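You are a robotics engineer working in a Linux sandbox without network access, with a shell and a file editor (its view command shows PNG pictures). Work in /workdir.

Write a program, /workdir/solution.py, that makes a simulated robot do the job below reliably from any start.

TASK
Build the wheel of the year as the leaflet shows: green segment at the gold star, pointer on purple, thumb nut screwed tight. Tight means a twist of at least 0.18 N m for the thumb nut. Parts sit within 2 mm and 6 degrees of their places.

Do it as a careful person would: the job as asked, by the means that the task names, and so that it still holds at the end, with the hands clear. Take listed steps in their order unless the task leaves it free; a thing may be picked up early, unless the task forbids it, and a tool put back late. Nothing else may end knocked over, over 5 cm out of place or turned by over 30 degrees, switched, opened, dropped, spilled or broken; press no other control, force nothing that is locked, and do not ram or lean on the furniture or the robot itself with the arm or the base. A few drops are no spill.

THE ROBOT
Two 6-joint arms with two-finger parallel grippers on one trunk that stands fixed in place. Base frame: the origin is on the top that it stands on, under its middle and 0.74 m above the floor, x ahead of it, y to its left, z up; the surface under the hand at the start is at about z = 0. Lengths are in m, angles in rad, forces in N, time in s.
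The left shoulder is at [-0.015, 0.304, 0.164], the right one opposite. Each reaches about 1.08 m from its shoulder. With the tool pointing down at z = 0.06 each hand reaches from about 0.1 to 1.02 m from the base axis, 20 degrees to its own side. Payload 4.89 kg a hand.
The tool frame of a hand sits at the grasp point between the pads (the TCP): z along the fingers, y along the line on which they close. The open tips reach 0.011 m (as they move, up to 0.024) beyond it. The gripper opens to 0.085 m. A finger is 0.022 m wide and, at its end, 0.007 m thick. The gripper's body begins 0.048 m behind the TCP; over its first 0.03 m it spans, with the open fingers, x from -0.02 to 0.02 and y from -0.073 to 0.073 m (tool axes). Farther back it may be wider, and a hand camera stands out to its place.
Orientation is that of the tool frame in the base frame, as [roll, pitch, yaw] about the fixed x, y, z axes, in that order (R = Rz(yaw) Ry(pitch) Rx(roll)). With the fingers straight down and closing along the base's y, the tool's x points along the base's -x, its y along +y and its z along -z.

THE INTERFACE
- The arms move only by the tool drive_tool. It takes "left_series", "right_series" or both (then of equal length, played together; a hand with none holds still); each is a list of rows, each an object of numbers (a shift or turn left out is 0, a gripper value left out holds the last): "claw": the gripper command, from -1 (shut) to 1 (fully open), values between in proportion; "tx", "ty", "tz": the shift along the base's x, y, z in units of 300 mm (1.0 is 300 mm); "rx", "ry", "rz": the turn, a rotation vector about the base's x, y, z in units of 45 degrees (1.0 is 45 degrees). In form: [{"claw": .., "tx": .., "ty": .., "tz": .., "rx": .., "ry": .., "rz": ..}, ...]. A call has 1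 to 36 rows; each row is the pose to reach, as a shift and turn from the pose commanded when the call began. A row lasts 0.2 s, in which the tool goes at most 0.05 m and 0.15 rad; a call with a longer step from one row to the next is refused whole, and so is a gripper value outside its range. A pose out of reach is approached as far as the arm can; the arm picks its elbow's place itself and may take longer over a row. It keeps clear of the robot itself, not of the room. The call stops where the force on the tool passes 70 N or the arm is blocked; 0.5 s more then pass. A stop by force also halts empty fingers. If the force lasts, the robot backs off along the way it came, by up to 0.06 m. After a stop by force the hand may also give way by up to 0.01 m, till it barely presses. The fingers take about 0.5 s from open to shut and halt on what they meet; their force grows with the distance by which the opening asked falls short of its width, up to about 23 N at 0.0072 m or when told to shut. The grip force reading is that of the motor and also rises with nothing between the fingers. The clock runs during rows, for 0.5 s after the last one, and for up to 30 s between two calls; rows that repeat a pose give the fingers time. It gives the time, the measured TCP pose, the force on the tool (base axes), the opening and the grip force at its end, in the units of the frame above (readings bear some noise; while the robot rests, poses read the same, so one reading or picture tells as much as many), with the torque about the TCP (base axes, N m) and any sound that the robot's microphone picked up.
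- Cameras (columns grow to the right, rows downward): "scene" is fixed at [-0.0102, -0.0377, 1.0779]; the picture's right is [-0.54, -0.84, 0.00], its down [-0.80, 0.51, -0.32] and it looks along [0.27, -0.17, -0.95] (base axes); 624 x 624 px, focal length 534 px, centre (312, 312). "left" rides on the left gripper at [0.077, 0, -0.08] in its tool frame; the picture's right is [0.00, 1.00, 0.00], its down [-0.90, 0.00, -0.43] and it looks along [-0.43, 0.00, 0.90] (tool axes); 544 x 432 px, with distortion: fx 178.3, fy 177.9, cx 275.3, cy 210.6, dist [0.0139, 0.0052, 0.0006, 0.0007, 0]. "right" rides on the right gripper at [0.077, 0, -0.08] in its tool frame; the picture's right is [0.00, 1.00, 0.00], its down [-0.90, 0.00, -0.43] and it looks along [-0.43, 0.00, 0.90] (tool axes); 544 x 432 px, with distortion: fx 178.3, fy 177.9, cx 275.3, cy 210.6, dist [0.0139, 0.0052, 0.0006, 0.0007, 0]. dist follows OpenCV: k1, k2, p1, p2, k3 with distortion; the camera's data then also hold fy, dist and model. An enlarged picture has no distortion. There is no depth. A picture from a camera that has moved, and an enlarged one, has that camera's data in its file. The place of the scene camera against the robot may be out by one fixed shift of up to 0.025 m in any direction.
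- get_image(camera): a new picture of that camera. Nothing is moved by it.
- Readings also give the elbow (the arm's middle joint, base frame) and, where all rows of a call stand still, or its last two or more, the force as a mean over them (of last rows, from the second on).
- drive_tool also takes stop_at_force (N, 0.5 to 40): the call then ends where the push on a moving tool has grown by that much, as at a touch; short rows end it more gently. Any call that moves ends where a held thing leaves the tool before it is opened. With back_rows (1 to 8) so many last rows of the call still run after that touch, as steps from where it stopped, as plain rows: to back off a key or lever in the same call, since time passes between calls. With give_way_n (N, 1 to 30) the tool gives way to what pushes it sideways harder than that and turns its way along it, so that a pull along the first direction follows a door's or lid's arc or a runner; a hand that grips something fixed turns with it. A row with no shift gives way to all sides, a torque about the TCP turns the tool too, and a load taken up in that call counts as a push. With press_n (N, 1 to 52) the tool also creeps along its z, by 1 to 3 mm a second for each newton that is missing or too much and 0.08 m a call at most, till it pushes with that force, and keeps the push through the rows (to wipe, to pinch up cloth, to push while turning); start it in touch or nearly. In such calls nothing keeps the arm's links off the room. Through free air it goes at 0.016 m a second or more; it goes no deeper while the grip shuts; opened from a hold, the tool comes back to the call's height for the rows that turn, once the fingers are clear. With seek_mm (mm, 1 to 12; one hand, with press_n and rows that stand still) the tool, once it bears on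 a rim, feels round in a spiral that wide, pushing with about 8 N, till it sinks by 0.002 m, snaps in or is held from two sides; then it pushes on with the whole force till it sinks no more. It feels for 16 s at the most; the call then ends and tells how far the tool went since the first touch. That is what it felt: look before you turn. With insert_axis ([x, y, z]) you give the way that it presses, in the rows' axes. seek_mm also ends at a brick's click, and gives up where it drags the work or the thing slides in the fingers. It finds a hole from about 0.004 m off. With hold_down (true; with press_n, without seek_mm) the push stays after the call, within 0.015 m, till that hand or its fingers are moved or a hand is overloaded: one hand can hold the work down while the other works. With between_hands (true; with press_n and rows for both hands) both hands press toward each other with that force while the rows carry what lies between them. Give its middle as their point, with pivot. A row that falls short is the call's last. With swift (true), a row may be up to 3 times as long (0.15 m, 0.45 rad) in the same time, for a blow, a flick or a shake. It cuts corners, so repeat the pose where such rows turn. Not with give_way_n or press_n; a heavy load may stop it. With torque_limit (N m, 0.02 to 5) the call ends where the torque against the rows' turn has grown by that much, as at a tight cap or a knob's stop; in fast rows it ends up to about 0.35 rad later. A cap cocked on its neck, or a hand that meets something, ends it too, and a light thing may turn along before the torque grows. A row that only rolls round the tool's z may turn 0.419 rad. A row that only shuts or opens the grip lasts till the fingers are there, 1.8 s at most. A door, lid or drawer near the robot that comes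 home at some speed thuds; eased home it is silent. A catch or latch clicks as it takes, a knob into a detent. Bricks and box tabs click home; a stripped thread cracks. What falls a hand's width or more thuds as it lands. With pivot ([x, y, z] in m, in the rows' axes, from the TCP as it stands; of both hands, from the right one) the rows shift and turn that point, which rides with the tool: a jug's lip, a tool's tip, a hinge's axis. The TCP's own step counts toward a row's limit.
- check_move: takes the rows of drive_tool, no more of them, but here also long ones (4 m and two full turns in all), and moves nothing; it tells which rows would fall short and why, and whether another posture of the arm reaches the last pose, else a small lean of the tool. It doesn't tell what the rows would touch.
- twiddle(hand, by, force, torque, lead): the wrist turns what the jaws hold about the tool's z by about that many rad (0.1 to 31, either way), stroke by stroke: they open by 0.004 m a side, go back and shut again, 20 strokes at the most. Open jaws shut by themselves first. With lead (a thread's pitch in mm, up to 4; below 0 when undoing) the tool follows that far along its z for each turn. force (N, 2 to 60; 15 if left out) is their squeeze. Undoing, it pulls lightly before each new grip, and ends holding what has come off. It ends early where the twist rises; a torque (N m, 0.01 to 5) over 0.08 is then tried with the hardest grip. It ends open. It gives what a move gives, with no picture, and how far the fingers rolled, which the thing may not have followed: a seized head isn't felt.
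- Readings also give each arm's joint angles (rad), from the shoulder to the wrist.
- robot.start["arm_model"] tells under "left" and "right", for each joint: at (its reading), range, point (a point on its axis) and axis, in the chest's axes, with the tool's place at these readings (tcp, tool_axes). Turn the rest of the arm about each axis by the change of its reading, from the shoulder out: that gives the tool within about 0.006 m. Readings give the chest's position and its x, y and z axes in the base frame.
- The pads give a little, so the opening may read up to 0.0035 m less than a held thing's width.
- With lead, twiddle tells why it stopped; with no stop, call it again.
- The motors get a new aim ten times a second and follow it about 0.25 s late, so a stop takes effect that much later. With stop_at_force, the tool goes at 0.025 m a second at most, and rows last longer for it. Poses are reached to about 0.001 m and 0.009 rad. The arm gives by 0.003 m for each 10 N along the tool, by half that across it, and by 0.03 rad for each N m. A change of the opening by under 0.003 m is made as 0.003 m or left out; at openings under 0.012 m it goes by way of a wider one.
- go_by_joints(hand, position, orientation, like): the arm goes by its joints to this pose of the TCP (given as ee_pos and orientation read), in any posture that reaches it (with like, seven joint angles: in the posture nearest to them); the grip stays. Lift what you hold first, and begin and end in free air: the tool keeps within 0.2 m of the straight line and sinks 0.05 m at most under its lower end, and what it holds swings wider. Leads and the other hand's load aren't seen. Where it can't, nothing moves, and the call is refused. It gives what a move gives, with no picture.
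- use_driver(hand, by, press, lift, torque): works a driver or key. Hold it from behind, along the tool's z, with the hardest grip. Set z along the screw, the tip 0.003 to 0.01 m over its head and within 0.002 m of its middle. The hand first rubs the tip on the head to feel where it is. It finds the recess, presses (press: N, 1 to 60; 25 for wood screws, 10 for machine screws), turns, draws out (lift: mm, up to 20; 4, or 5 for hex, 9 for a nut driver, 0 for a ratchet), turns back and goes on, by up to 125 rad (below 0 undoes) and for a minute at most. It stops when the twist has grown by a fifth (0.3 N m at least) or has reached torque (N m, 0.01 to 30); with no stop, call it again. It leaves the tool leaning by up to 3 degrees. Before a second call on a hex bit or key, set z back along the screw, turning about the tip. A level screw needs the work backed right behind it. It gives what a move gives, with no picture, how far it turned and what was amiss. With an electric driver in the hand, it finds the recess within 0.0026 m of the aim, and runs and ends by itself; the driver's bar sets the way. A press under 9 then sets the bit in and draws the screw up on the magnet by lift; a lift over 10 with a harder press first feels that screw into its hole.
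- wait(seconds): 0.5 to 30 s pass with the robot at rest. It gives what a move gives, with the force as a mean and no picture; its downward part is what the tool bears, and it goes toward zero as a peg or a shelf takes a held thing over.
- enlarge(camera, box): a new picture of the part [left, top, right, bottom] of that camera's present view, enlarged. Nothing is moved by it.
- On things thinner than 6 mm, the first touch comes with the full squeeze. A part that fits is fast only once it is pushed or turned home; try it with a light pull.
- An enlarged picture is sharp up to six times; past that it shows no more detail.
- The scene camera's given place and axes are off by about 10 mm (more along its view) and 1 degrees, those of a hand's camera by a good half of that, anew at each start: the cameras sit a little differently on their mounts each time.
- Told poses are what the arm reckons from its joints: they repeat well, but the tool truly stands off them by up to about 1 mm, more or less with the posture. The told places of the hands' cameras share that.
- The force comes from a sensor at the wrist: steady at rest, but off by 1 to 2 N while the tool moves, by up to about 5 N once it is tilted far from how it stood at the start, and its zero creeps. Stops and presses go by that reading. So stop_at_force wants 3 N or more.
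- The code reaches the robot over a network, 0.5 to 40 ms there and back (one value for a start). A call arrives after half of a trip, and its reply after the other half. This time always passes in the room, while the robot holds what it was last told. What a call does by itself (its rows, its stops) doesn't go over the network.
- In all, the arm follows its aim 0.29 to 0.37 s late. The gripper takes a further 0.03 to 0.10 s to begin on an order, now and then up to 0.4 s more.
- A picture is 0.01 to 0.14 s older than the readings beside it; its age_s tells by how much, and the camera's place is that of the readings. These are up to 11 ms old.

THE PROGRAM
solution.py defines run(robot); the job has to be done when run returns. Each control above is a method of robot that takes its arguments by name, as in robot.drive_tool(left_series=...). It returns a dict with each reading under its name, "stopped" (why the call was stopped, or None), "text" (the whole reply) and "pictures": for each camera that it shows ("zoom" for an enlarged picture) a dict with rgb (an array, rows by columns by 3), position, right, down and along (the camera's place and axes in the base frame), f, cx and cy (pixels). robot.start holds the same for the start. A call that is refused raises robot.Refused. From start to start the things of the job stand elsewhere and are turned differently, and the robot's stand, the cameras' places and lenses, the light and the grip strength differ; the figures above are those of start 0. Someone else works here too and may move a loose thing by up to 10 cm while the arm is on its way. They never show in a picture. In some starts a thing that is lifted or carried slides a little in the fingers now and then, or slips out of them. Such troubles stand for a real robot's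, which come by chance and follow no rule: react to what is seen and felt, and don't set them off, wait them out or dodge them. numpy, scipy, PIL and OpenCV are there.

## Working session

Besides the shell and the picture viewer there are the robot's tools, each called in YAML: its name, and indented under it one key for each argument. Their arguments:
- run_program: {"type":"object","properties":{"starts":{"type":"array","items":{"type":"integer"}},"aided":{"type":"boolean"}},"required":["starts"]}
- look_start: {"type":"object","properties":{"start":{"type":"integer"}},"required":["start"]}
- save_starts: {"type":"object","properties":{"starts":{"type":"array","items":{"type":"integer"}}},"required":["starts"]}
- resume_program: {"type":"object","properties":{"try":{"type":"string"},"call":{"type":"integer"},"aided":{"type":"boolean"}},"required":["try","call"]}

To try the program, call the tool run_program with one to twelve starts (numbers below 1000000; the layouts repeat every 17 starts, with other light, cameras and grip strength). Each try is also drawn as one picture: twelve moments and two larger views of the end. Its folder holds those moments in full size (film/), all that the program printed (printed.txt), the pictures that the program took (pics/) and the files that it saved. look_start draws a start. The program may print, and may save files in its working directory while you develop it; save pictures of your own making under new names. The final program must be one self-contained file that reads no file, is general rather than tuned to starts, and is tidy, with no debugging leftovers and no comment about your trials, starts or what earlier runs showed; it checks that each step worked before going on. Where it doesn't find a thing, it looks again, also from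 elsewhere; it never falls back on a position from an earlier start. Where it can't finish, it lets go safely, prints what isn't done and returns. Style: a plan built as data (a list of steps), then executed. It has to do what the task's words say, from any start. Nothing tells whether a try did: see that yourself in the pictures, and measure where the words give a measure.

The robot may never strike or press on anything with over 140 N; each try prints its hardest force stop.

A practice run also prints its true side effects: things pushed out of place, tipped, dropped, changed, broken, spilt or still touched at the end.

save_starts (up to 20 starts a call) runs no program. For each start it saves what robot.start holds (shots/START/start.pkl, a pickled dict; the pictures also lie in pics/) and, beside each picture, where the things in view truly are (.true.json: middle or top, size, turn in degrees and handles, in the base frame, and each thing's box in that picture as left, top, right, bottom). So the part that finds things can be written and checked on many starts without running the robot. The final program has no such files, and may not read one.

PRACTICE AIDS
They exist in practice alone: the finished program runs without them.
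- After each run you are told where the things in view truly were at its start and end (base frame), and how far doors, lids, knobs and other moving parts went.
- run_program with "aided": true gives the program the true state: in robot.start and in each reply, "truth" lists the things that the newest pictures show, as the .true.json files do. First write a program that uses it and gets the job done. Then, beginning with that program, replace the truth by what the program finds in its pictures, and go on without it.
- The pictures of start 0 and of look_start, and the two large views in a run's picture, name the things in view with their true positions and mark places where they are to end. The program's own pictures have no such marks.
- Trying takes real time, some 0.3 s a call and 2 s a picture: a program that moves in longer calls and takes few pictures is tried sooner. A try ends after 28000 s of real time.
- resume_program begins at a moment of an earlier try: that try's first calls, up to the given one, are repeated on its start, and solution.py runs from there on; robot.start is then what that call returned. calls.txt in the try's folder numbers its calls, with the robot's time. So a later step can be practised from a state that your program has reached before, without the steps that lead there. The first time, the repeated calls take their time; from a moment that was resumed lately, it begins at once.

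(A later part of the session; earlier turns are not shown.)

```bash
cd /workdir && for s in 43 34 22; do echo == $s; awk '/== mount nut/{f=1} f' runs/011_start$s/log.txt | cut -c1-700; done
```

```text
== 43
 359.0 == mount nut real 619
 359.0 == plan_grip nut real 619
 363.8 drive l stand_aside/work_with 20 [387.7, 387.1, 359.8] w 0.0464 F [0.3, -0.3, 0.1] j6 1.553  
 363.8    grip right [0.0, 0.0, 25.7, 0.0, 0.0, 45.0] part [456.2, -241.7, -0.0, 0.0, -0.0, 0.0] (0.49+0.43j)
 366.7 drive r travel/pick 10 [456.6, -240.9, 90.9] w 0.0621 F [-0.8, 0.4, 0.5] j6 -0.675  
 366.7   fit#73 check_place NUT q=1.00 [456.1, -241.8, 0.0, 0.0, -0.0, -0.0] d [-0.1, -0.0, 0.0, 0.0, -0.0, -0.0]
 368.1 drive r pick/mount 3 [455.5, -242.3, 47.5] w 0.0461 F [-0.7, 0.0, 0.0] j6 -0.679  
 368.1   fit#74 check_place NUT q=0.96 [456.2, -241.8, 0.0, 0.0, -0.0, -0.0] d [0.1, -0.0, 0.0, 0.0, -0.0, -0.0]
 370.3 drive r pick/mount 7 [456.4, -242.2, 25.8] w 0.0461 F [-0.9, 0.5, 0.1] j6 -0.674  
 371.4 drive r set_opening/pick 1 [456.3, -242.2, 25.9] w 0.0288 F [-1.2, 0.3, 0.0] j6 -0.674  
 375.8 drive r travel/place 18 [270.1, -29.0, 84.6] w 0.0288 F [-0.3, 0.4, -1.0] j6 0.08  
 375.8   fit#75 line_up NUT q=0.95 [270.1, -28.0, 58.6, 0.4, -0.2, -5.3] d [-0.0, 0.4, -0.1, -0.0, -0.2, -0.0]
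 375.8   fit#75 line_up NUT q=0.95 [270.1, -28.0, 58.6, 0.4, -0.2, -5.3] d [-0.0, 0.4, -0.1, -0.0, -0.2, -0.0]
 375.8   fit#75 line_up NUT q=0.95 [270.1, -28.0, 58.6, 0.4, -0.2, -5.3] d [-0.0, 0.4, -0.1, 0.0, -0.2, -0.0]
 375.8   fit#75 fit_disc DISC q=0.89 [269.4, -27.1, 0.1, 0.0, 0.0, -5.5] d [-0.3, 1.5, -0.0, 0.0, -0.0, 0.0]
 375.8   fit#75 fit_disc DISC q=0.89 [269.4, -27.1, 0.1, 0.0, 0.0, -5.5] d [-0.3, 1.5, -0.0, 0.0, -0.0, 0.0]
 375.8   fit#75 fit_disc DISC q=0.89 [269.4, -27.1, 0.1, 0.0, 0.0, -5.5] d [-0.3, 1.5, -0.0, 0.0, -0.0, 0.0]
 377.8 drive r lower_home/place 6 [269.6, -27.8, 76.5] w 0.0288 F [-0.8, -0.1, 0.2] j6 0.084 stopped in row 6 (right hand): the force on the tool changed by as much as was asked; the commanded pose now lies on the row's line, as far along as the tool got stopped in row 6 (right hand): the force on the tool changed by as much as was asked; the commanded pose now lies on the row's line, as far along as the tool got
 407.5 twidd r turn_nut/mount 0 [269.0, -28.0, 74.7] w 0.044 F [-0.8, 0.4, -0.8] j6 0.084  fingers rolled: 6.283 | strokes: 4
 408.6 drive r set_opening/let_go 1 [269.0, -28.0, 74.7] w 0.056 F [-0.6, 0.5, -0.3] j6 0.084  
 409.9 drive r let_go/mount 3 [269.4, -27.8, 134.8] w 0.056 F [-0.6, 0.6, -0.9] j6 0.084  
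 409.9   fit#76 is_seated NUT q=0.92 [269.3, -27.2, 48.8, 0.0, 0.0, -5.5] d [-0.2, -0.1, 0.0, 0.0, -0.0, -0.0]
 409.9 == tighten real 744
 409.9   fit#77 check_place NUT q=0.91 [269.3, -27.2, 48.8, 0.0, 0.0, -5.5] d [-0.2, -0.1, 0.0, 0.0, -0.0, -0.0]
 411.4 drive r tighten/g 3 [269.1, -27.8, 95.1] w 0.056 F [-0.5, 0.7, -0.1] j6 0.077  
 413.5 drive r tighten/g 7 [269.2, -27.5, 74.1] w 0.056 F [-1.1, 0.5, 0.2] j6 0.077  
 466.9 twidd r turn_nut/tighten 0 [269.1, -28.6, 71.2] w 0.044 F [-0.7, 0.4, -0.9] j6 1.511  fingers rolled: 13.998 | strokes: 6
 529.0 twidd r turn_nut/tighten 0 [268.1, -28.9, 67.6] w 0.044 F [-0.7, 0.6, -1.0] j6 -0.197  fingers rolled: 13.998 | strokes: 6
 555.0 twidd r turn_nut/tighten 0 [268.2, -29.6, 66.9] w 0.044 F [-0.8, 0.4, -1.1] j6 -0.627 the twist at the wrist rose to the torque asked for fingers rolled: 3.613 | strokes: 4 | stopped: the twist at the wrist rose to the torque asked for
 556.1 drive r set_opening/let_go 1 [268.2, -29.6, 66.9] w 0.056 F [-0.8, 0.4, -1.0] j6 -0.627  
 557.6 drive r let_go/tighten 4 [267.9, -29.8, 126.9] w 0.056 F [-0.5, 0.6, -1.0] j6 -0.627  
 557.6 == inspect real 1145
 561.0 drive r travel/inspect 13 [310.0, -26.8, 170.3] w 0.056 F [-1.0, 0.6, -1.2] j6 0.716  
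 561.0   fit#78 is_seated SEGMENT q=0.69 [344.3, -34.5, 16.1, -0.0, 0.0, -95.4] d [0.2, -1.7, 0.0, 0.0, -0.0, 0.0]
 561.0   fit#78 is_seated SEGMENT q=0.66 [317.7, -86.9, 16.1, -0.0, -0.0, -139.9] d [0.9, -0.1, 0.0, 0.0, -0.0, 0.6]
 561.0   fit#78 is_seated SEGMENT q=0.74 [261.1, -104.8, 16.1, -0.0, -0.0, 174.5] d [0.9, 1.1, 0.0, 0.0, -0.0, -0.0]
 561.0   fit#78 is_seated SEGMENT q=0.36 [210.6, -76.5, 16.1, 0.0, -0.0, 129.1] d [-0.6, -0.1, -0.0, -0.0, -0.0, -0.5]
 561.0   fit#78 is_seated SEGMENT q=0.50 [192.9, -20.2, 16.1, 0.0, -0.0, 84.3] d [-0.4, -0.2, 0.0, -0.0, 0.0, -0.2]
 561.0   fit#78 is_seated SEGMENT q=0.70 [220.0, 32.1, 16.1, 0.0, 0.0, 38.9] d [-0.4, 0.1, -0.0, -0.0, 0.0, -0.6]
 561.0   fit#78 is_seated SEGMENT q=0.99 [275.5, 48.4, 16.1, 0.0, 0.0, -5.8] d [-1.2, -1.2, -0.0, -0.0, 0.0, -0.4]
 561.0   fit#78 is_seated SEGMENT q=0.92 [327.1, 20.7, 16.1, -0.0, 0.0, -50.9] d [-0.2, -2.2, -0.0, 0.0, 0.0, -0.5]
 561.0   fit#78 is_seated POINTER q=0.67 [267.9, -28.3, 34.1, 0.0, 0.0, 39.7] d [-2.0, 0.0, -0.0, -0.0, 0.0, 0.2]
 561.0   fit#78 is_seated NUT q=0.91 [267.5, -28.2, 44.1, 0.0, 0.0, -5.5] d [-1.8, -1.3, -0.0, -0.0, 0.0, 0.0]
 565.0 drive r stand_aside/inspect 16 [387.9, -387.0, 359.6] w 0.056 F [-0.8, 0.8, -1.3] j6 0.714  
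== 34
 352.3 == mount nut real 594
 352.3 == plan_grip nut real 594
 357.4 drive l stand_aside/work_with 22 [388.2, 386.9, 359.7] w 0.0464 F [0.5, -0.2, -0.8] j6 1.648  
 362.7 drive r unpark/work_with 23 [284.6, -138.1, 360.2] w 0.062 F [0.0, 0.5, 0.3] j6 -0.002  
 362.7    grip right [0.0, 0.0, 25.7, 0.0, 0.0, 0.0] part [386.4, -315.8, -0.0, 0.0, -0.0, 0.0] (0.55+0.4j)
 365.4 drive r travel/pick 10 [385.4, -315.4, 90.5] w 0.062 F [0.7, 0.0, 0.9] j6 -0.093  
 365.4   fit#65 check_place NUT q=0.98 [386.9, -315.8, 0.0, -0.0, -0.0, -0.0] d [0.5, -0.0, 0.0, -0.0, -0.0, -0.0]
 366.7 drive r pick/mount 3 [386.7, -316.2, 47.4] w 0.046 F [0.4, 0.2, 0.4] j6 -0.096  
 366.7   fit#66 check_place NUT q=0.94 [386.8, -315.9, 0.0, -0.0, -0.0, -0.0] d [-0.2, -0.0, 0.0, 0.0, -0.0, -0.0]
 368.8 drive r pick/mount 7 [387.7, -315.6, 26.3] w 0.046 F [0.5, -0.1, 0.5] j6 -0.093  
 369.8 drive r set_opening/pick 1 [387.6, -315.5, 25.7] w 0.03 F [0.4, -0.1, 0.2] j6 -0.086  
 373.7 drive r travel/place 16 [279.9, -90.9, 85.1] w 0.03 F [0.7, 0.1, -1.0] j6 0.703  
 373.7   fit#67 line_up NUT q=0.98 [279.1, -90.3, 59.7, 0.4, 0.5, -3.6] d [0.0, 0.9, 0.3, 0.2, 0.3, 0.0]
 373.7   fit#67 line_up NUT q=0.98 [279.1, -90.3, 59.7, 0.4, 0.5, -3.6] d [0.0, 0.9, 0.3, 0.2, 0.3, 0.0]
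 373.7   fit#67 line_up NUT q=0.98 [279.1, -90.3, 59.7, 0.4, 0.5, -3.6] d [0.0, 0.9, 0.3, 0.2, 0.3, 0.0]
 373.7   fit#67 fit_disc DISC q=0.87 [278.2, -91.0, 0.2, 0.0, -0.0, -3.9] d [-1.2, 0.2, 0.0, 0.0, 0.0, -0.1]
 373.7   fit#67 fit_disc DISC q=0.87 [278.2, -91.0, 0.2, 0.0, -0.0, -3.9] d [-1.2, 0.2, 0.0, 0.0, 0.0, -0.1]
 373.7   fit#67 fit_disc DISC q=0.87 [278.2, -91.0, 0.2, 0.0, -0.0, -3.9] d [-1.2, 0.2, 0.0, 0.0, 0.0, -0.1]
 375.6 drive r lower_home/place 6 [279.2, -91.5, 76.4] w 0.03 F [0.4, 0.0, 0.6] j6 0.719 stopped in row 6 (right hand): the force on the tool changed by as much as was asked; the commanded pose now lies on the row's line, as far along as the tool got stopped in row 6 (right hand): the force on the tool changed by as much as was asked; the commanded pose now lies on the row's line, as far along as the tool got
 404.3 twidd r turn_nut/mount 0 [278.7, -91.3, 75.8] w 0.0448 F [0.5, 0.3, 0.6] j6 0.73  fingers rolled: 6.283 | strokes: 4
 405.3 drive r set_opening/let_go 1 [278.7, -91.3, 75.8] w 0.0568 F [0.4, 0.4, 0.6] j6 0.73  
 406.7 drive r let_go/mount 4 [278.5, -91.5, 136.1] w 0.0568 F [0.6, 0.0, 0.2] j6 0.73  
 406.7   fit#68 is_seated NUT q=0.86 [278.5, -91.0, 49.0, 0.0, -0.0, -3.9] d [0.3, -0.0, 0.0, -0.0, -0.0, -0.0]
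 406.7 == tighten real 713
 406.7   fit#69 check_place NUT q=0.85 [278.4, -91.1, 49.0, 0.0, -0.0, -3.9] d [0.2, -0.1, 0.0, -0.0, -0.0, -0.0]
 408.1 drive r tighten/g 3 [278.5, -90.4, 93.6] w 0.0568 F [0.1, 0.3, 0.3] j6 0.721  
 409.9 drive r tighten/g 6 [278.6, -91.2, 74.9] w 0.0568 F [0.9, -0.2, 0.7] j6 0.719  
 460.5 twidd r turn_nut/tighten 0 [278.1, -91.8, 72.4] w 0.0444 F [0.3, 0.1, 0.6] j6 2.147  fingers rolled: 13.998 | strokes: 6
 520.2 twidd r turn_nut/tighten 0 [277.9, -92.5, 69.6] w 0.044 F [0.6, 0.1, 0.8] j6 0.45  fingers rolled: 13.998 | strokes: 6
 545.6 twidd r turn_nut/tighten 0 [276.8, -92.2, 69.7] w 0.0436 F [0.1, -0.1, 0.5] j6 0.234 the twist at the wrist rose to the torque asked for fingers rolled: 3.56 | strokes: 4 | stopped: the twist at the wrist rose to the torque asked for
 546.7 drive r set_opening/let_go 1 [276.8, -92.2, 69.7] w 0.0556 F [0.2, 0.2, 0.7] j6 0.234  
 547.9 drive r let_go/tighten 3 [276.7, -92.3, 129.2] w 0.0556 F [0.4, -0.1, 0.2] j6 0.234  
 547.9 == inspect real 1097
 549.6 drive r travel/inspect 5 [318.3, -91.1, 170.5] w 0.0556 F [0.4, -0.1, 0.2] j6 0.581  
 549.6   fit#70 is_seated SEGMENT q=0.86 [353.7, -96.6, 16.2, 0.0, 0.0, -94.4] d [0.4, -1.3, -0.0, -0.0, 0.0, -0.5]
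 549.6   fit#70 is_seated SEGMENT q=1.00 [327.8, -149.3, 16.2, -0.0, 0.0, -139.4] d [0.9, -0.4, -0.0, -0.0, -0.0, -0.5]
 549.6   fit#70 is_seated SEGMENT q=0.74 [273.0, -168.1, 16.2, -0.0, 0.0, 176.1] d [-0.2, 0.3, -0.0, -0.0, -0.0, 0.0]
 549.6   fit#70 is_seated SEGMENT q=1.00 [219.0, -141.6, 16.2, -0.0, -0.0, 131.0] d [0.7, 0.8, -0.0, -0.0, -0.0, -0.1]
 549.6   fit#70 is_seated SEGMENT q=0.71 [200.9, -86.0, 16.2, -0.0, -0.0, 85.9] d [-0.3, 0.4, -0.0, -0.0, -0.0, -0.2]
 549.6   fit#70 is_seated SEGMENT q=0.88 [227.1, -32.8, 16.2, 0.0, -0.0, 40.9] d [-0.3, 0.4, -0.0, -0.0, 0.0, -0.1]
 549.6   fit#70 is_seated SEGMENT q=1.00 [282.4, -14.4, 16.2, 0.0, -0.0, -4.4] d [-1.0, -0.3, -0.0, -0.0, 0.0, -0.4]
 549.6   fit#70 is_seated SEGMENT q=0.92 [335.2, -41.0, 16.2, 0.0, 0.0, -48.8] d [-0.2, -1.1, -0.0, -0.0, 0.0, 0.1]
 549.6   fit#70 is_seated POINTER q=0.62 [277.3, -91.6, 34.2, 0.0, -0.0, 41.3] d [-1.1, 0.2, -0.0, 0.0, 0.0, 0.2]
 549.6   fit#70 is_seated NUT q=0.91 [277.1, -91.2, 44.2, 0.0, -0.0, -3.9] d [-1.1, -0.3, -0.0, -0.0, 0.0, 0.0]
 553.1 drive r stand_aside/inspect 14 [388.5, -386.1, 360.0] w 0.0556 F [0.5, 0.2, 0.1] j6 0.572  
== 22
 396.6 == mount nut real 690
 396.6 == plan_grip nut real 690
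 401.7 drive l stand_aside/work_with 22 [388.4, 387.1, 359.6] w 0.0465 F [0.1, -0.4, 0.0] j6 1.698  head pan, tilt: [-0.208, 1.127]
 401.7    grip right [0.0, 0.0, 25.7, 0.0, 0.0, 0.0] part [386.7, -413.6, -0.0, -0.0, -0.0, 0.0] (0.55+0.42j)
 405.2 drive r travel/pick 14 [386.9, -413.2, 90.1] w 0.0619 F [0.0, 0.1, 0.4] j6 -0.403  head pan, tilt: [-0.208, 1.127]
 405.2   fit#79 check_place NUT q=1.00 [385.8, -413.3, 0.0, -0.0, -0.0, -0.0] d [-0.9, 0.2, 0.0, 0.0, -0.0, -0.0]
 406.4 drive r pick/mount 3 [385.6, -413.3, 48.5] w 0.0458 F [-0.2, 0.3, 0.2] j6 -0.398  head pan, tilt: [-0.208, 1.127]
 406.4   fit#80 check_place NUT q=0.97 [385.7, -413.4, 0.0, -0.0, -0.0, -0.0] d [-0.1, -0.0, 0.0, 0.0, -0.0, -0.0]
 408.5 drive r pick/mount 7 [385.9, -413.5, 25.9] w 0.0458 F [-0.2, 0.2, 0.4] j6 -0.398  head pan, tilt: [-0.208, 1.127]
 410.1 drive r set_opening/pick 1 [385.8, -413.5, 25.9] w 0.0301 F [-0.5, 0.2, 0.4] j6 -0.407  head pan, tilt: [-0.208, 1.127]
 414.5 drive r travel/place 19 [334.9, -104.2, 84.5] w 0.0301 F [-0.7, 0.1, -0.8] j6 0.466  head pan, tilt: [-0.208, 1.127]
 414.5   fit#81 line_up NUT q=0.98 [335.0, -104.4, 58.5, -0.2, -0.3, 3.5] d [0.1, -0.4, -0.1, -0.2, -0.2, 0.0]
 414.5   fit#81 line_up NUT q=0.98 [335.0, -104.4, 58.5, -0.2, -0.3, 3.5] d [0.1, -0.4, -0.1, -0.2, -0.2, 0.0]
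 414.5   fit#81 line_up NUT q=0.98 [335.0, -104.4, 58.5, -0.2, -0.3, 3.5] d [0.1, -0.4, -0.1, -0.2, -0.2, 0.0]
 414.5   fit#81 fit_disc DISC q=0.90 [336.2, -105.1, -0.0, 0.0, 0.0, 3.2] d [1.1, -1.0, -0.0, -0.0, -0.0, -0.1]
 414.5   fit#81 fit_disc DISC q=0.90 [336.2, -105.1, -0.0, 0.0, 0.0, 3.2] d [1.1, -1.0, -0.0, -0.0, -0.0, -0.1]
 414.5   fit#81 fit_disc DISC q=0.90 [336.2, -105.1, -0.0, 0.0, 0.0, 3.2] d [1.1, -1.0, -0.0, -0.0, -0.0, -0.1]
 415.6 drive r line_up/place 2 [336.7, -105.8, 85.1] w 0.0301 F [-0.7, 0.0, -0.9] j6 0.466  head pan, tilt: [-0.208, 1.127]
 415.6   fit#82 line_up NUT q=0.98 [336.6, -106.0, 59.4, -0.2, 0.3, 2.9] d [-0.0, -0.0, 0.2, 0.0, 0.3, -0.0]
 415.6   fit#82 line_up NUT q=0.98 [336.6, -106.0, 59.4, -0.2, 0.3, 2.9] d [-0.0, -0.0, 0.2, 0.0, 0.3, -0.0]
 415.6   fit#82 line_up NUT q=0.98 [336.6, -106.0, 59.4, -0.2, 0.3, 2.9] d [-0.0, -0.0, 0.2, 0.0, 0.3, -0.0]
 415.6   fit#82 fit_disc DISC q=0.92 [336.4, -105.2, -0.1, 0.0, 0.0, 3.2] d [0.2, -0.1, -0.0, -0.0, -0.0, 0.0]
 415.6   fit#82 fit_disc DISC q=0.92 [336.4, -105.2, -0.1, 0.0, 0.0, 3.2] d [0.2, -0.1, -0.0, -0.0, -0.0, 0.0]
 415.6   fit#82 fit_disc DISC q=0.92 [336.4, -105.2, -0.1, 0.0, 0.0, 3.2] d [0.2, -0.1, -0.0, -0.0, -0.0, 0.0]
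 417.5 drive r lower_home/place 6 [336.1, -105.0, 76.3] w 0.0301 F [0.1, 0.1, 1.6] j6 0.461 stopped in row 6 (right hand): the force on the tool changed by as much as was asked; the commanded pose now lies on the row's line, as far along as the tool got head pan, tilt: [-0.208, 1.127] | stopped in row 6 (right hand): the force on the tool changed by as much as was asked; the commanded pose now lies on the row's line, as far along as the tool got
 446.1 twidd r turn_nut/mount 0 [335.7, -105.5, 74.5] w 0.0448 F [-0.5, 0.0, 0.4] j6 0.457  head pan, tilt: [-0.208, 1.127] | fingers rolled: 6.283 | strokes: 4
 447.1 drive r set_opening/let_go 1 [335.7, -105.5, 74.5] w 0.0567 F [-0.5, 0.1, 0.1] j6 0.457  head pan, tilt: [-0.208, 1.127]
 448.5 drive r let_go/mount 4 [335.1, -105.8, 134.6] w 0.0567 F [-0.1, 0.7, -0.9] j6 0.457  head pan, tilt: [-0.208, 1.127]
 448.5   fit#83 is_seated NUT q=0.88 [336.1, -105.1, 48.7, 0.0, 0.0, 3.2] d [-0.3, 0.1, 0.0, -0.0, -0.0, -0.0]
 448.5 == tighten real 803
 448.5   fit#84 check_place NUT q=0.88 [336.0, -105.1, 48.7, 0.0, 0.0, 3.2] d [-0.4, 0.1, 0.0, -0.0, -0.0, -0.0]
 449.8 drive r tighten/g 3 [336.0, -105.0, 94.7] w 0.0567 F [-0.2, 0.4, 0.5] j6 0.464  head pan, tilt: [-0.208, 1.127]
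 451.8 drive r tighten/g 7 [336.1, -104.9, 74.2] w 0.0567 F [-0.2, 0.2, 1.0] j6 0.469  head pan, tilt: [-0.208, 1.127]
 504.2 twidd r turn_nut/tighten 0 [334.5, -105.4, 71.9] w 0.0448 F [-0.6, 0.8, -0.5] j6 1.901  head pan, tilt: [-0.208, 1.127] | fingers rolled: 13.998 | strokes: 6
 564.9 twidd r turn_nut/tighten 0 [333.5, -105.7, 69.0] w 0.0448 F [-0.3, 0.2, 0.4] j6 0.19  head pan, tilt: [-0.208, 1.127] | fingers rolled: 13.998 | strokes: 6
 590.5 twidd r turn_nut/tighten 0 [334.3, -105.3, 68.1] w 0.0448 F [-0.4, 0.4, 0.3] j6 -0.003 the twist at the wrist rose to the torque asked for head pan, tilt: [-0.208, 1.127] | fingers rolled: 3.77 | strokes: 4 | stopped: the twist at the wrist rose to the torque asked for
 591.5 drive r set_opening/let_go 1 [334.3, -105.3, 68.1] w 0.0567 F [-0.6, 0.6, 0.5] j6 -0.003  head pan, tilt: [-0.208, 1.127]
 592.9 drive r let_go/tighten 4 [333.9, -105.5, 128.8] w 0.0567 F [0.0, 0.1, 0.1] j6 -0.003  head pan, tilt: [-0.208, 1.127]
 592.9 == inspect real 1168
 594.5 drive r travel/inspect 5 [376.7, -105.5, 169.3] w 0.0567 F [-0.6, 1.1, 0.1] j6 0.48  head pan, tilt: [-0.208, 1.127]
 594.5   fit#85 is_seated SEGMENT q=0.98 [411.5, -101.1, 15.9, -0.0, 0.0, -86.7] d [0.1, -1.8, -0.0, 0.0, 0.0, 0.0]
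 594.5   fit#85 is_seated SEGMENT q=1.00 [392.0, -156.9, 16.0, -0.0, -0.0, -131.7] d [1.5, -1.1, 0.0, 0.0, 0.0, 0.1]
 594.5   fit#85 is_seated SEGMENT q=0.99 [339.3, -182.5, 15.9, -0.0, -0.0, -176.9] d [1.5, 0.3, -0.0, -0.0, -0.0, -0.1]
 594.5   fit#85 is_seated SEGMENT q=1.00 [283.9, -162.9, 15.9, 0.0, -0.0, 138.2] d [0.8, 1.0, -0.0, -0.0, -0.0, -0.0]
 594.5   fit#85 is_seated SEGMENT q=0.44 [259.2, -108.9, 16.0, 0.0, -0.0, 93.2] d [0.7, 0.3, 0.0, -0.0, 0.0, -0.0]
 594.5   fit#85 is_seated SEGMENT q=0.81 [278.0, -54.2, 16.0, 0.0, 0.0, 48.5] d [-0.8, 0.5, -0.0, -0.0, 0.0, 0.3]
 594.5   fit#85 is_seated SEGMENT q=0.72 [331.5, -28.8, 15.9, 0.0, 0.0, 2.6] d [-0.6, -0.4, -0.0, -0.0, 0.0, -0.6]
 594.5   fit#85 is_seated SEGMENT q=0.91 [386.1, -48.3, 15.9, -0.0, 0.0, -41.3] d [-0.9, -1.4, -0.0, -0.0, 0.0, 0.5]
 594.5   fit#85 is_seated POINTER q=0.69 [335.1, -105.8, 33.9, 0.0, 0.0, 48.6] d [-1.3, 0.6, -0.0, 0.0, 0.0, 0.4]
 594.5   fit#85 is_seated NUT q=0.91 [334.7, -105.5, 43.9, 0.0, 0.0, 3.2] d [-1.7, -0.2, -0.0, -0.0, 0.0, 0.0]
 598.0 drive r stand_aside/inspect 14 [388.2, -385.6, 360.2] w 0.0567 F [0.0, 0.6, 0.2] j6 0.478  head pan, tilt: [-0.208, 1.127]
```

View /workdir/runs/011_start43/film.png

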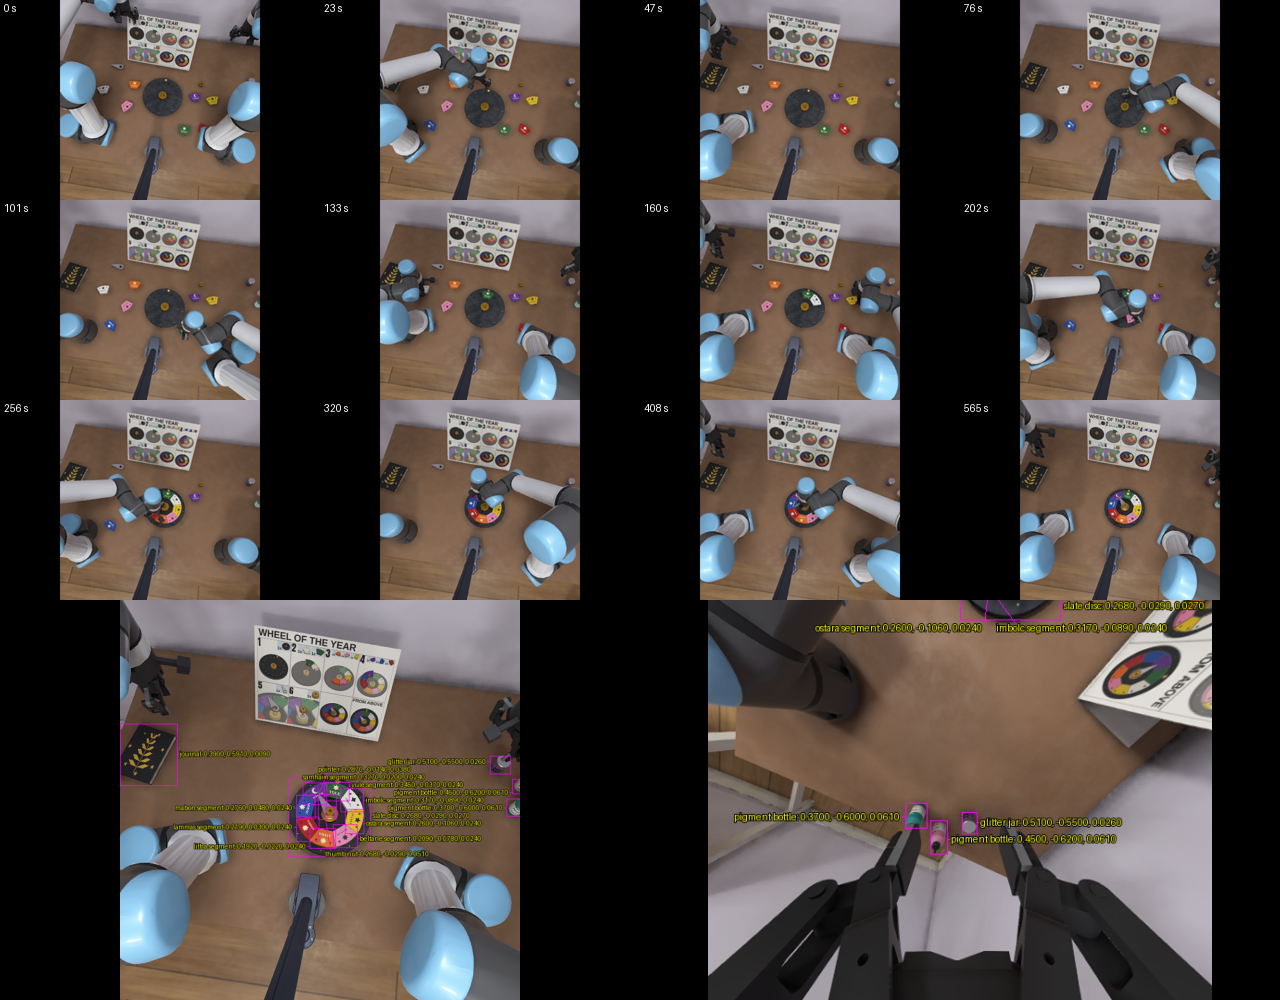

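```bash
cd /workdir && head -40 runs/011_start43/log.txt | cut -c1-220; echo; echo ==== 22; awk '/== mount white/{f=1} /== mount pink/{f=0} f' runs/011_start22/log.txt | sed 's/head pan, tilt: \[[^]]*\]//; s/; the commanded pose now lies.*//' | uniq | cut -c1-200
```

```text
   3.0 drive l stand_aside/get_ready 11 [387.9, 386.7, 359.5] w 0.0851 F [0.3, 0.4, -0.2] j6 0.075  
   5.7 drive r stand_aside/get_ready 10 [388.0, -386.7, 359.7] w 0.0851 F [0.0, 0.3, 0.3] j6 -0.169  
   5.7 == survey left real 6
  12.4 drive r park/work_with 30 [-389.4, -402.0, 360.3] w 0.0851 F [0.3, 0.6, -0.2] j6 0.005  
  15.2 drive l travel/visit 10 [380.0, 40.3, 340.6] w 0.0851 F [0.0, 0.4, -0.1] j6 0.6  
  18.0 drive l travel/visit 9 [315.1, 30.5, 139.4] w 0.0851 F [0.3, -0.1, 0.1] j6 1.696  
  20.5 drive l travel/visit 8 [372.2, -49.1, 109.8] w 0.0851 F [-0.1, 0.2, -0.1] j6 1.045  
  23.0 drive l travel/visit 8 [384.4, 26.7, 120.4] w 0.0851 F [0.3, -0.3, 0.0] j6 0.209  
  25.3 drive l travel/visit 7 [315.2, -46.4, 150.7] w 0.0851 F [0.5, 0.3, -0.2] j6 -0.183  
  28.0 drive l travel/visit 9 [357.5, -7.7, 199.4] w 0.0851 F [0.1, 0.3, -0.4] j6 0.705  
  28.0 !! survey Setback('too few clear pictures to calibrate the left camera')
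  28.0 == survey left real 40
  29.8 drive l travel/visit 5 [379.9, 40.2, 340.2] w 0.0851 F [0.1, 0.1, -0.2] j6 0.599  
  32.6 drive l travel/visit 9 [244.0, 8.7, 140.0] w 0.0851 F [0.1, 0.1, 0.4] j6 1.855  
  35.1 drive l travel/visit 8 [301.6, -72.0, 109.8] w 0.0851 F [0.1, 0.5, 0.3] j6 1.164  
  37.7 drive l travel/visit 8 [315.0, 4.2, 119.8] w 0.0851 F [0.3, -0.3, -0.2] j6 0.346  
  40.0 drive l travel/visit 7 [243.5, -68.7, 150.2] w 0.0851 F [0.3, 0.5, -0.4] j6 -0.047  
  42.8 drive l travel/visit 9 [380.3, 40.3, 340.1] w 0.0851 F [-0.3, 0.1, -0.2] j6 0.595  
  47.5 drive l travel/visit 13 [399.6, 379.5, 339.9] w 0.0851 F [0.4, 0.1, -0.1] j6 1.117  
  54.4 drive l travel/visit 24 [220.3, -249.7, 340.4] w 0.0851 F [0.1, 0.2, -0.2] j6 -0.367  
  54.4    mount [-2.8, -2.1, 10.0, 0.0, 0.6, 0.2] disc [269.6, -28.6, 0.1, 0.0, 0.0, -5.5] missing ['nut'] 10
  54.4 == survey right real 87
  62.9 drive l park/work_with 33 [-389.2, 401.8, 359.9] w 0.0851 F [0.4, 0.1, 0.0] j6 0.007  
  68.2 drive r unpark/work_with 23 [283.9, -137.6, 360.2] w 0.0851 F [-1.3, -0.2, -0.4] j6 -0.003  
  70.2 drive r travel/visit 6 [379.7, -39.4, 339.2] w 0.0851 F [-0.4, 0.1, -0.2] j6 0.6  
  73.0 drive r travel/visit 9 [248.2, 8.4, 140.8] w 0.0851 F [-0.5, 0.4, 0.1] j6 -0.138  
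  75.5 drive r travel/visit 8 [304.8, -71.9, 110.0] w 0.0851 F [-1.0, 0.7, -0.1] j6 0.339  
  77.8 drive r travel/visit 7 [318.7, 4.4, 120.1] w 0.0851 F [-0.4, 0.0, -0.8] j6 1.152  
  80.2 drive r travel/visit 7 [248.6, -68.0, 149.3] w 0.0851 F [0.0, 0.1, 0.0] j6 1.747  
  83.0 drive r travel/visit 9 [380.0, -39.8, 340.2] w 0.0851 F [-1.0, 0.5, -0.3] j6 0.59  
  87.6 drive r travel/visit 13 [399.7, -380.4, 340.1] w 0.0851 F [-0.4, 0.0, -0.6] j6 1.121  
  94.4 drive r travel/visit 24 [219.9, 249.9, 340.1] w 0.0851 F [0.0, 0.2, -0.4] j6 -0.356  
  94.4    mount [0.9, 0.2, 6.9, 0.6, 0.5, -0.4] disc [269.4, -27.3, 0.1, 0.0, 0.0, -5.5] missing [] 10
  94.4 == mount green real 150
  94.4 == plan_grip green real 150
  94.4    grip right [0.0, 0.0, 23.0, 0.0, 0.0, 180.0] part [147.0, -161.5, 0.0, -0.0, 0.0, -91.6] (-0+0j)
  99.4 drive r travel/pick 14 [146.5, -161.5, 88.4] w 0.0851 F [-0.1, 0.6, 0.0] j6 -0.808  
  99.4   fit#28 check_place SEGMENT q=0.99 [146.4, -159.8, -0.0, -0.0, -0.0, -91.8] d [-1.7, -0.7, -0.0, -0.0, -0.0, -0.2]
 100.8 drive r pick/mount 3 [146.8, -159.7, 44.1] w 0.0659 F [-1.2, -0.3, 0.6] j6 -0.803  
 100.8   fit#29 check_place SEGMENT q=0.99 [146.4, -160.2, -0.0, -0.0, -0.0, -91.8] d [0.4, 0.0, -0.0, 0.0, -0.0, 0.0]

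==== 22
 110.7 == mount white real 178
 110.7 == plan_grip white real 178
 110.7    grip left [0.0, 0.0, 23.0, 0.0, 0.0, 0.0] part [168.0, 104.1, 0.0, -0.0, -0.0, -105.6] (-0+0j)
 113.7 drive l travel/pick 11 [168.2, 103.7, 87.8] w 0.0619 F [0.2, -0.2, 0.0] j6 -1.016  
 113.7   fit#27 check_place SEGMENT q=0.99 [166.8, 105.1, -0.0, -0.0, 0.0, -105.4] d [-0.6, -1.4, -0.0, 0.0, 0.0, 0.2]
 114.9 drive l pick/mount 3 [166.8, 105.3, 44.1] w 0.0661 F [-0.1, 0.0, 0.1] j6 -1.011  
 114.9   fit#28 check_place SEGMENT q=1.00 [167.1, 104.9, -0.0, -0.0, -0.0, -105.5] d [0.2, 0.3, -0.0, -0.0, -0.0, -0.1]
 114.9 !! mount Setback('from close by, this is not the white part')
 114.9 == mount white real 184
 114.9 == plan_grip white real 184
 114.9    grip left [0.0, 0.0, 23.0, 0.0, 0.0, 180.0] part [284.9, 219.1, 0.0, 0.0, -0.0, 9.5] (0.05+0.01j)
 118.7 drive l travel/pick 15 [283.8, 218.9, 88.5] w 0.0661 F [-0.1, -0.1, 0.0] j6 -2.702  
 118.7   fit#29 check_place SEGMENT q=1.00 [285.1, 220.4, -0.0, -0.0, -0.0, 8.6] d [0.5, 1.2, -0.0, -0.0, -0.0, -1.0]
 120.0 drive l pick/mount 3 [286.0, 220.5, 43.5] w 0.0661 F [-0.2, 0.0, 0.4] j6 -2.726  
 120.0   fit#30 check_place SEGMENT q=1.00 [285.2, 220.3, -0.1, -0.0, -0.0, 8.6] d [-0.0, -0.1, -0.0, -0.0, -0.0, 0.0]
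 122.0 drive l pick/mount 7 [285.4, 220.5, 23.2] w 0.0661 F [-0.2, -0.1, -0.1] j6 -2.726  
 123.6 drive l set_opening/pick 1 [285.4, 220.5, 23.1] w 0.05 F [0.2, 0.2, -0.1] j6 -2.726  
 131.0 drive l travel/place 34 [392.4, -156.1, 59.9] w 0.05 F [-0.1, -0.1, -0.9] j6 1.681  
 131.0   fit#31 line_up SEGMENT q=0.23 [392.4, -154.8, 35.5, -0.1, 0.6, -131.3] d [-0.6, -0.6, -1.2, 0.0, 0.6, 0.6]
 131.0   fit#31 line_up SEGMENT q=0.43 [390.9, -155.0, 34.5, -0.0, 4.8, -129.2] d [0.4, -1.7, -2.3, 0.1, 4.7, 2.8]
 131.0   fit#31 line_up SEGMENT q=0.44 [391.3, -154.5, 34.4, 0.0, 6.0, -128.8] d [-0.1, -1.7, -2.3, 0.2, 6.0, 3.2]
 131.0 !! mount Setback('the part is not seen in the fingers')
 131.0 == mount white real 213
 138.4 drive l travel/clear_hand 33 [284.9, 220.6, 48.6] w 0.0497 F [0.0, 0.1, -0.4] j6 -2.721  
 140.9 drive l clear_hand/mount 14 [286.0, 220.4, 33.5] w 0.0497 F [0.2, 0.2, 0.2] j6 -2.721 stopped in row 10 (left hand): the force on the tool changed by as much as was asked
 141.9 drive l set_opening/let_go 1 [285.6, 220.1, 33.4] w 0.0619 F [-0.2, 0.1, -0.3] j6 -2.737  
 143.3 drive l let_go/clear_hand 4 [285.1, 220.2, 93.6] w 0.0619 F [0.0, 0.3, -0.4] j6 -2.735  
 143.3 == plan_grip white real 236
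 143.3    grip left [0.0, 0.0, 23.0, 0.0, 0.0, 0.0] part [285.2, 220.3, -0.1, -0.0, -0.0, 8.6] (0.08+0.05j)
 149.4 drive l travel/pick 27 [285.1, 220.5, 87.6] w 0.0619 F [0.1, 0.1, 0.2] j6 0.412  
 149.4   fit#32 check_place SEGMENT q=1.00 [285.6, 221.2, -0.1, -0.0, -0.0, 8.8] d [0.6, 0.9, -0.0, 0.0, -0.0, 0.2]
 150.7 drive l pick/mount 3 [285.4, 220.9, 44.3] w 0.0661 F [-0.2, 0.1, -0.3] j6 0.417  
 150.7   fit#33 check_place SEGMENT q=0.99 [285.2, 221.0, -0.1, -0.0, -0.0, 8.8] d [-0.4, -0.2, -0.0, 0.0, 0.0, -0.0]
 152.7 drive l pick/mount 7 [285.5, 220.7, 22.7] w 0.0661 F [-0.2, 0.1, -0.2] j6 0.419  
 154.3 drive l set_opening/pick 1 [285.4, 220.7, 23.1] w 0.05 F [0.4, -0.5, 0.4] j6 0.412  
 160.0 drive l travel/place 25 [392.3, -155.6, 59.6] w 0.05 F [-0.2, 0.1, -0.4] j6 -1.454  
 160.0   fit#34 line_up SEGMENT q=0.98 [391.4, -156.1, 34.0, 0.2, -0.2, -131.8] d [1.1, -0.7, -2.4, -0.0, -0.2, -0.2]
 160.0   fit#34 fit_disc DISC q=0.75 [334.8, -104.3, 0.1, -0.0, 0.0, 3.4] d [-0.1, 0.2, 0.0, 0.0, 0.0, 0.1]
 161.1 drive l line_up/place 2 [393.4, -154.8, 62.8] w 0.05 F [0.1, -0.6, -0.8] j6 -1.452  
 161.1   fit#35 line_up SEGMENT q=0.97 [392.4, -155.1, 37.0, -0.1, 0.3, -131.8] d [0.1, -0.1, -0.2, -0.0, 0.1, 0.0]
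 161.1   fit#35 line_up SEGMENT q=0.97 [392.4, -155.1, 37.0, -0.1, 0.4, -131.8] d [0.1, -0.1, -0.2, -0.0, 0.1, 0.0]
 161.1   fit#35 fit_disc DISC q=0.85 [334.7, -104.5, 0.1, -0.0, 0.0, 3.4] d [-0.1, -0.2, 0.0, 0.0, 0.0, -0.0]
 163.4 drive l lower_home/place 12 [393.4, -155.0, 51.2] w 0.05 F [0.1, 1.1, -0.8] j6 -1.447 stopped in row 9 (left hand): the force on the tool changed by as much as was asked
 164.6 drive l place/mount 3 [393.3, -155.0, 63.6] w 0.05 F [0.2, -0.1, -0.8] j6 -1.447  
 164.6   fit#36 line_up SEGMENT q=1.00 [392.6, -155.4, 38.3, 0.1, 0.0, -131.4] d [-0.4, 0.2, 0.5, -0.0, 0.2, -0.0]
 164.6   fit#36 fit_disc DISC q=0.79 [334.8, -104.2, 0.1, 0.0, 0.0, 3.4] d [0.1, 0.3, 0.0, 0.0, 0.0, -0.0]
 167.9 drive l lower_home/place 12 [393.3, -154.9, 41.7] w 0.05 F [0.0, 0.0, 0.4] j6 -1.456 stopped in row 12 (left hand): the force on the tool changed by as much as was asked
 168.9 drive l set_opening/let_go 1 [393.3, -154.9, 41.6] w 0.0619 F [0.1, 0.2, -0.2] j6 -1.456  
 170.3 drive l let_go/mount 4 [393.0, -154.5, 101.2] w 0.0619 F [0.3, 0.1, -0.4] j6 -1.456  
 170.3   fit#37 is_seated SEGMENT q=0.92 [392.3, -155.7, 16.1, -0.0, -0.0, -131.6] d [0.4, 0.1, 0.0, -0.0, -0.0, 0.0]
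 170.3 == mount yellow real 287
 170.3 == plan_grip yellow real 287
 175.7 drive l stand_aside/work_with 24 [388.1, 386.5, 360.3] w 0.0619 F [0.3, 0.1, -0.2] j6 -1.45  
 180.9 drive r unpark/work_with 23 [284.6, -138.1, 360.2] w 0.0851 F [-0.8, 0.6, -0.3] j6 -0.007  
 180.9   check: right hand would fall short: row 22, 23, 24, 25 (row 22: the arm would meet the robot's body; short by 0.008 m and 0.0 rad; no clear posture reaches the last pose from here; it does wi
 180.9   check: right hand would fall short: row 20, 21 (row 20: the arm would meet the robot's body; short by 0.014 m and 0.0 rad; another posture of the arm reaches the last pose)
 180.9   check: right hand would fall short: row 23, 24, 25 (row 23: the arm would meet the robot's body; short by 0.005 m and 0.0 rad; no clear posture reaches the last pose from here; it does with t
 180.9   check: right hand would fall short: row 17, 18, 19, 20, 21 (row 17: the arm would meet the robot's body; short by 0.042 m and 0.052 rad; another posture of the arm reaches the last pose)
 180.9    grip right [-6.4, 0.0, 25.7, 0.0, 30.0, 180.0] part [234.7, -527.8, 0.0, -0.0, 0.0, 82.2] (0.43+0.5j)
 185.9 drive r travel/pick 21 [232.8, -533.5, 90.5] w 0.0851 F [-0.7, -0.4, 0.4] j6 0.195  
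 185.9   fit#38 check_place SEGMENT q=1.00 [233.4, -527.4, -0.0, 0.0, 0.0, 82.1] d [0.2, 1.3, -0.0, 0.0, -0.0, -0.1]
 187.2 drive r pick/mount 3 [232.6, -533.7, 47.3] w 0.0661 F [0.2, -0.1, 0.8] j6 0.199  
 187.2   fit#39 check_place SEGMENT q=1.00 [233.5, -527.4, -0.0, 0.0, 0.0, 82.2] d [0.0, -0.1, -0.0, 0.0, -0.0, 0.1]
 189.2 drive r pick/mount 7 [232.7, -533.9, 25.7] w 0.0661 F [-0.7, -0.3, 0.3] j6 0.199  
 190.8 drive r set_opening/pick 1 [232.7, -534.0, 25.8] w 0.05 F [-0.3, -0.5, 0.1] j6 0.197  
 192.6 drive r travel/place 24 [274.2, -508.4, 67.5] w 0.0 F [-0.8, -0.5, 0.4] j6 0.182 stopped in row 5 (right hand): the held thing left the tool; the commanded pose is now the measured one  | stopp
 192.6 !! mount Setback('the right hand did not arrive (stopped in row 5 (right hand): the held thing left the tool; the commanded pose is now the measured one)')
 192.6 == mount yellow real 319
 193.8 drive r clear_hand/mount 3 [274.6, -508.4, 117.8] w 0.0851 F [-0.5, -0.1, -0.3] j6 0.185  
 193.8 == find_again real 321
 196.3 drive r travel/visit 9 [291.2, -519.5, 199.6] w 0.0851 F [-0.7, 0.5, -0.5] j6 -0.377  
 199.2 drive r travel/visit 11 [269.4, -528.2, 199.6] w 0.0851 F [0.3, 0.2, 0.0] j6 0.716  
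 199.2    last part [242.4, -521.6, 0.0, 0.0, 0.0, 83.6] {(np.float64(0.23), np.float64(-0.48), np.float64(0.28)): 0.9893238434163701, (np.float64(0.29), np.float64(-0.45), np.float64(0.28)): 0.989323
 199.2 == plan_grip yellow real 331
 199.2   check: right hand would fall short: row 13, 14, 15 (row 13: the arm would meet the robot's body; short by 0.023 m and 0.0 rad; no clear posture reaches the last pose from here; it does with t
 199.2   check: right hand would fall short: row 30, 31 (row 30: the arm would meet the robot's body; short by 0.011 m and 0.0 rad; no clear posture reaches the last pose from here; it does with the t
 199.2   check: right hand would fall short: row 15, 16 (row 15: the arm would meet the robot's body; short by 0.023 m and 0.0 rad; no clear posture reaches the last pose from here; it does with the t
 199.2   check: right hand would fall short: row 27, 28, 29, 30, 31 (row 27: the arm would meet the robot's body; short by 0.026 m and 0.035 rad; another posture of the arm reaches the last pose)
 199.2   check: right hand would fall short: row 27, 28, 29 (row 27: the arm would meet the robot's body; short by 0.039 m and 0.0 rad; another posture of the arm reaches the last pose)
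 199.2    grip right [-6.4, 0.0, 25.7, 0.0, 30.0, 180.0] part [242.4, -521.6, 0.0, 0.0, 0.0, 83.6] (0.43+0.5j)
 202.7 drive r travel/pick 7 [242.2, -527.7, 91.1] w 0.0851 F [-0.8, 0.0, -0.1] j6 0.22  
 202.7   fit#42 check_place SEGMENT q=1.00 [242.4, -521.4, -0.0, 0.0, -0.0, 83.6] d [0.2, -0.0, -0.0, 0.0, -0.0, 0.0]
 204.0 drive r pick/mount 3 [241.5, -527.1, 47.0] w 0.0661 F [-0.2, 0.3, 1.2] j6 0.222  
 204.0   fit#43 check_place SEGMENT q=0.03 [241.9, -521.8, -0.0, 0.0, -0.0, 84.3] d [-0.5, 0.4, -0.0, 0.0, 0.0, 0.6]
 204.0 == find_again real 343
 207.3 drive r travel/visit 13 [255.4, -537.4, 200.0] w 0.0661 F [0.1, 0.8, -0.4] j6 -0.319  
 210.2 drive r travel/visit 11 [233.3, -538.6, 199.4] w 0.0661 F [0.4, 0.3, 1.1] j6 0.763  
 210.2    last part [215.1, -605.4, 0.0, 0.0, 0.0, 76.8] {(np.float64(0.21), np.float64(-0.48), np.float64(0.28)): 0.9421768707482994, (np.float64(0.27), np.float64(-0.47), np.float64(0.28)): 0.942176
 210.2 !! mount Setback('the part was not where it had been seen')
 210.2 == mount yellow real 353
 210.2 == plan_grip yellow real 353
 210.2   check: right hand would fall short: row 16 (row 16: the arm would meet the robot's body; short by 0.012 m and 0.0 rad; no clear posture reaches the last pose from here; it does with the tool 
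 210.2   check: right hand would fall short: row 29 (row 29: the arm would meet the robot's body; short by 0.015 m and 0.0 rad; no clear posture reaches the last pose from here; it does with the tool 
 210.2    grip right [-3.3, 0.0, 25.1, 0.0, 15.0, 180.0] part [215.1, -605.4, 0.0, 0.0, 0.0, 76.8] (0.53+0.54j)
 213.6 drive r travel/pick 6 [214.0, -608.8, 90.6] w 0.0661 F [-0.4, 0.5, 0.3] j6 0.251  
 213.6   fit#46 check_place SEGMENT q=1.00 [214.7, -605.0, -0.0, 0.0, -0.0, 76.8] d [0.3, 0.5, -0.0, 0.0, -0.0, 0.0]
 214.8 drive r pick/mount 3 [214.6, -607.8, 46.3] w 0.0661 F [-0.1, 0.3, 0.4] j6 0.251  
 214.8   fit#47 check_place SEGMENT q=1.00 [214.7, -605.3, -0.0, 0.0, -0.0, 76.8] d [-0.2, -0.1, -0.0, -0.0, -0.0, -0.0]
 216.9 drive r pick/mount 7 [213.7, -609.1, 24.5] w 0.0661 F [-0.4, -0.3, 1.0] j6 0.232  
 218.5 drive r set_opening/pick 1 [213.7, -609.1, 24.6] w 0.05 F [-0.5, -0.6, 0.5] j6 0.234  
 224.7 drive r travel/place 28 [342.9, -180.9, 62.2] w 0.05 F [-0.1, -0.3, -0.3] j6 0.213  
 224.7   fit#48 line_up SEGMENT q=0.99 [339.4, -181.3, 37.3, -0.0, -0.0, -176.9] d [-0.4, 0.4, -0.3, 0.0, 0.1, -0.1]
 224.7   fit#48 line_up SEGMENT q=0.71 [338.0, -180.9, 38.7, -0.1, 2.3, -177.1] d [0.9, -0.1, 1.1, -0.0, 2.4, -0.3]
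 224.7   fit#48 fit_disc DISC q=0.78 [335.8, -105.3, 0.1, 0.0, 0.0, 3.2] d [0.9, -1.2, -0.0, -0.0, 0.0, -0.2]
 227.1 drive r lower_home/place 12 [343.8, -181.8, 50.1] w 0.05 F [0.0, -0.3, -0.3] j6 0.211 stopped in row 9 (right hand): the force on the tool changed by as much as was asked
 228.3 drive r place/mount 3 [343.6, -181.9, 62.3] w 0.05 F [0.1, 0.0, -1.2] j6 0.211  
 228.3   fit#49 line_up SEGMENT q=1.00 [340.2, -182.2, 37.4, -0.0, -0.1, -176.8] d [-0.2, -0.1, 0.0, 0.0, -0.0, 0.0]
 228.3   fit#49 line_up SEGMENT q=0.73 [338.9, -181.8, 38.8, -0.0, 2.4, -177.0] d [1.2, -0.6, 1.4, -0.0, 2.4, -0.2]
 228.3   fit#49 fit_disc DISC q=0.78 [335.9, -105.0, 0.1, 0.0, 0.0, 3.2] d [0.1, 0.3, -0.0, -0.0, -0.0, 0.0]
 231.5 drive r lower_home/place 12 [343.5, -181.6, 40.7] w 0.05 F [-0.5, 0.4, 0.3] j6 0.213 stopped in row 12 (right hand): the force on the tool changed by as much as was asked
 232.6 drive r set_opening/let_go 1 [343.5, -181.6, 40.6] w 0.0619 F [-0.3, 0.2, 0.2] j6 0.213  
 233.9 drive r let_go/mount 4 [343.4, -181.8, 100.5] w 0.0619 F [-0.3, -0.6, -0.5] j6 0.213  
 233.9   fit#50 is_seated SEGMENT q=1.00 [340.1, -182.5, 16.0, -0.0, -0.0, -176.9] d [0.2, 0.6, -0.0, -0.0, -0.0, -0.1]
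```

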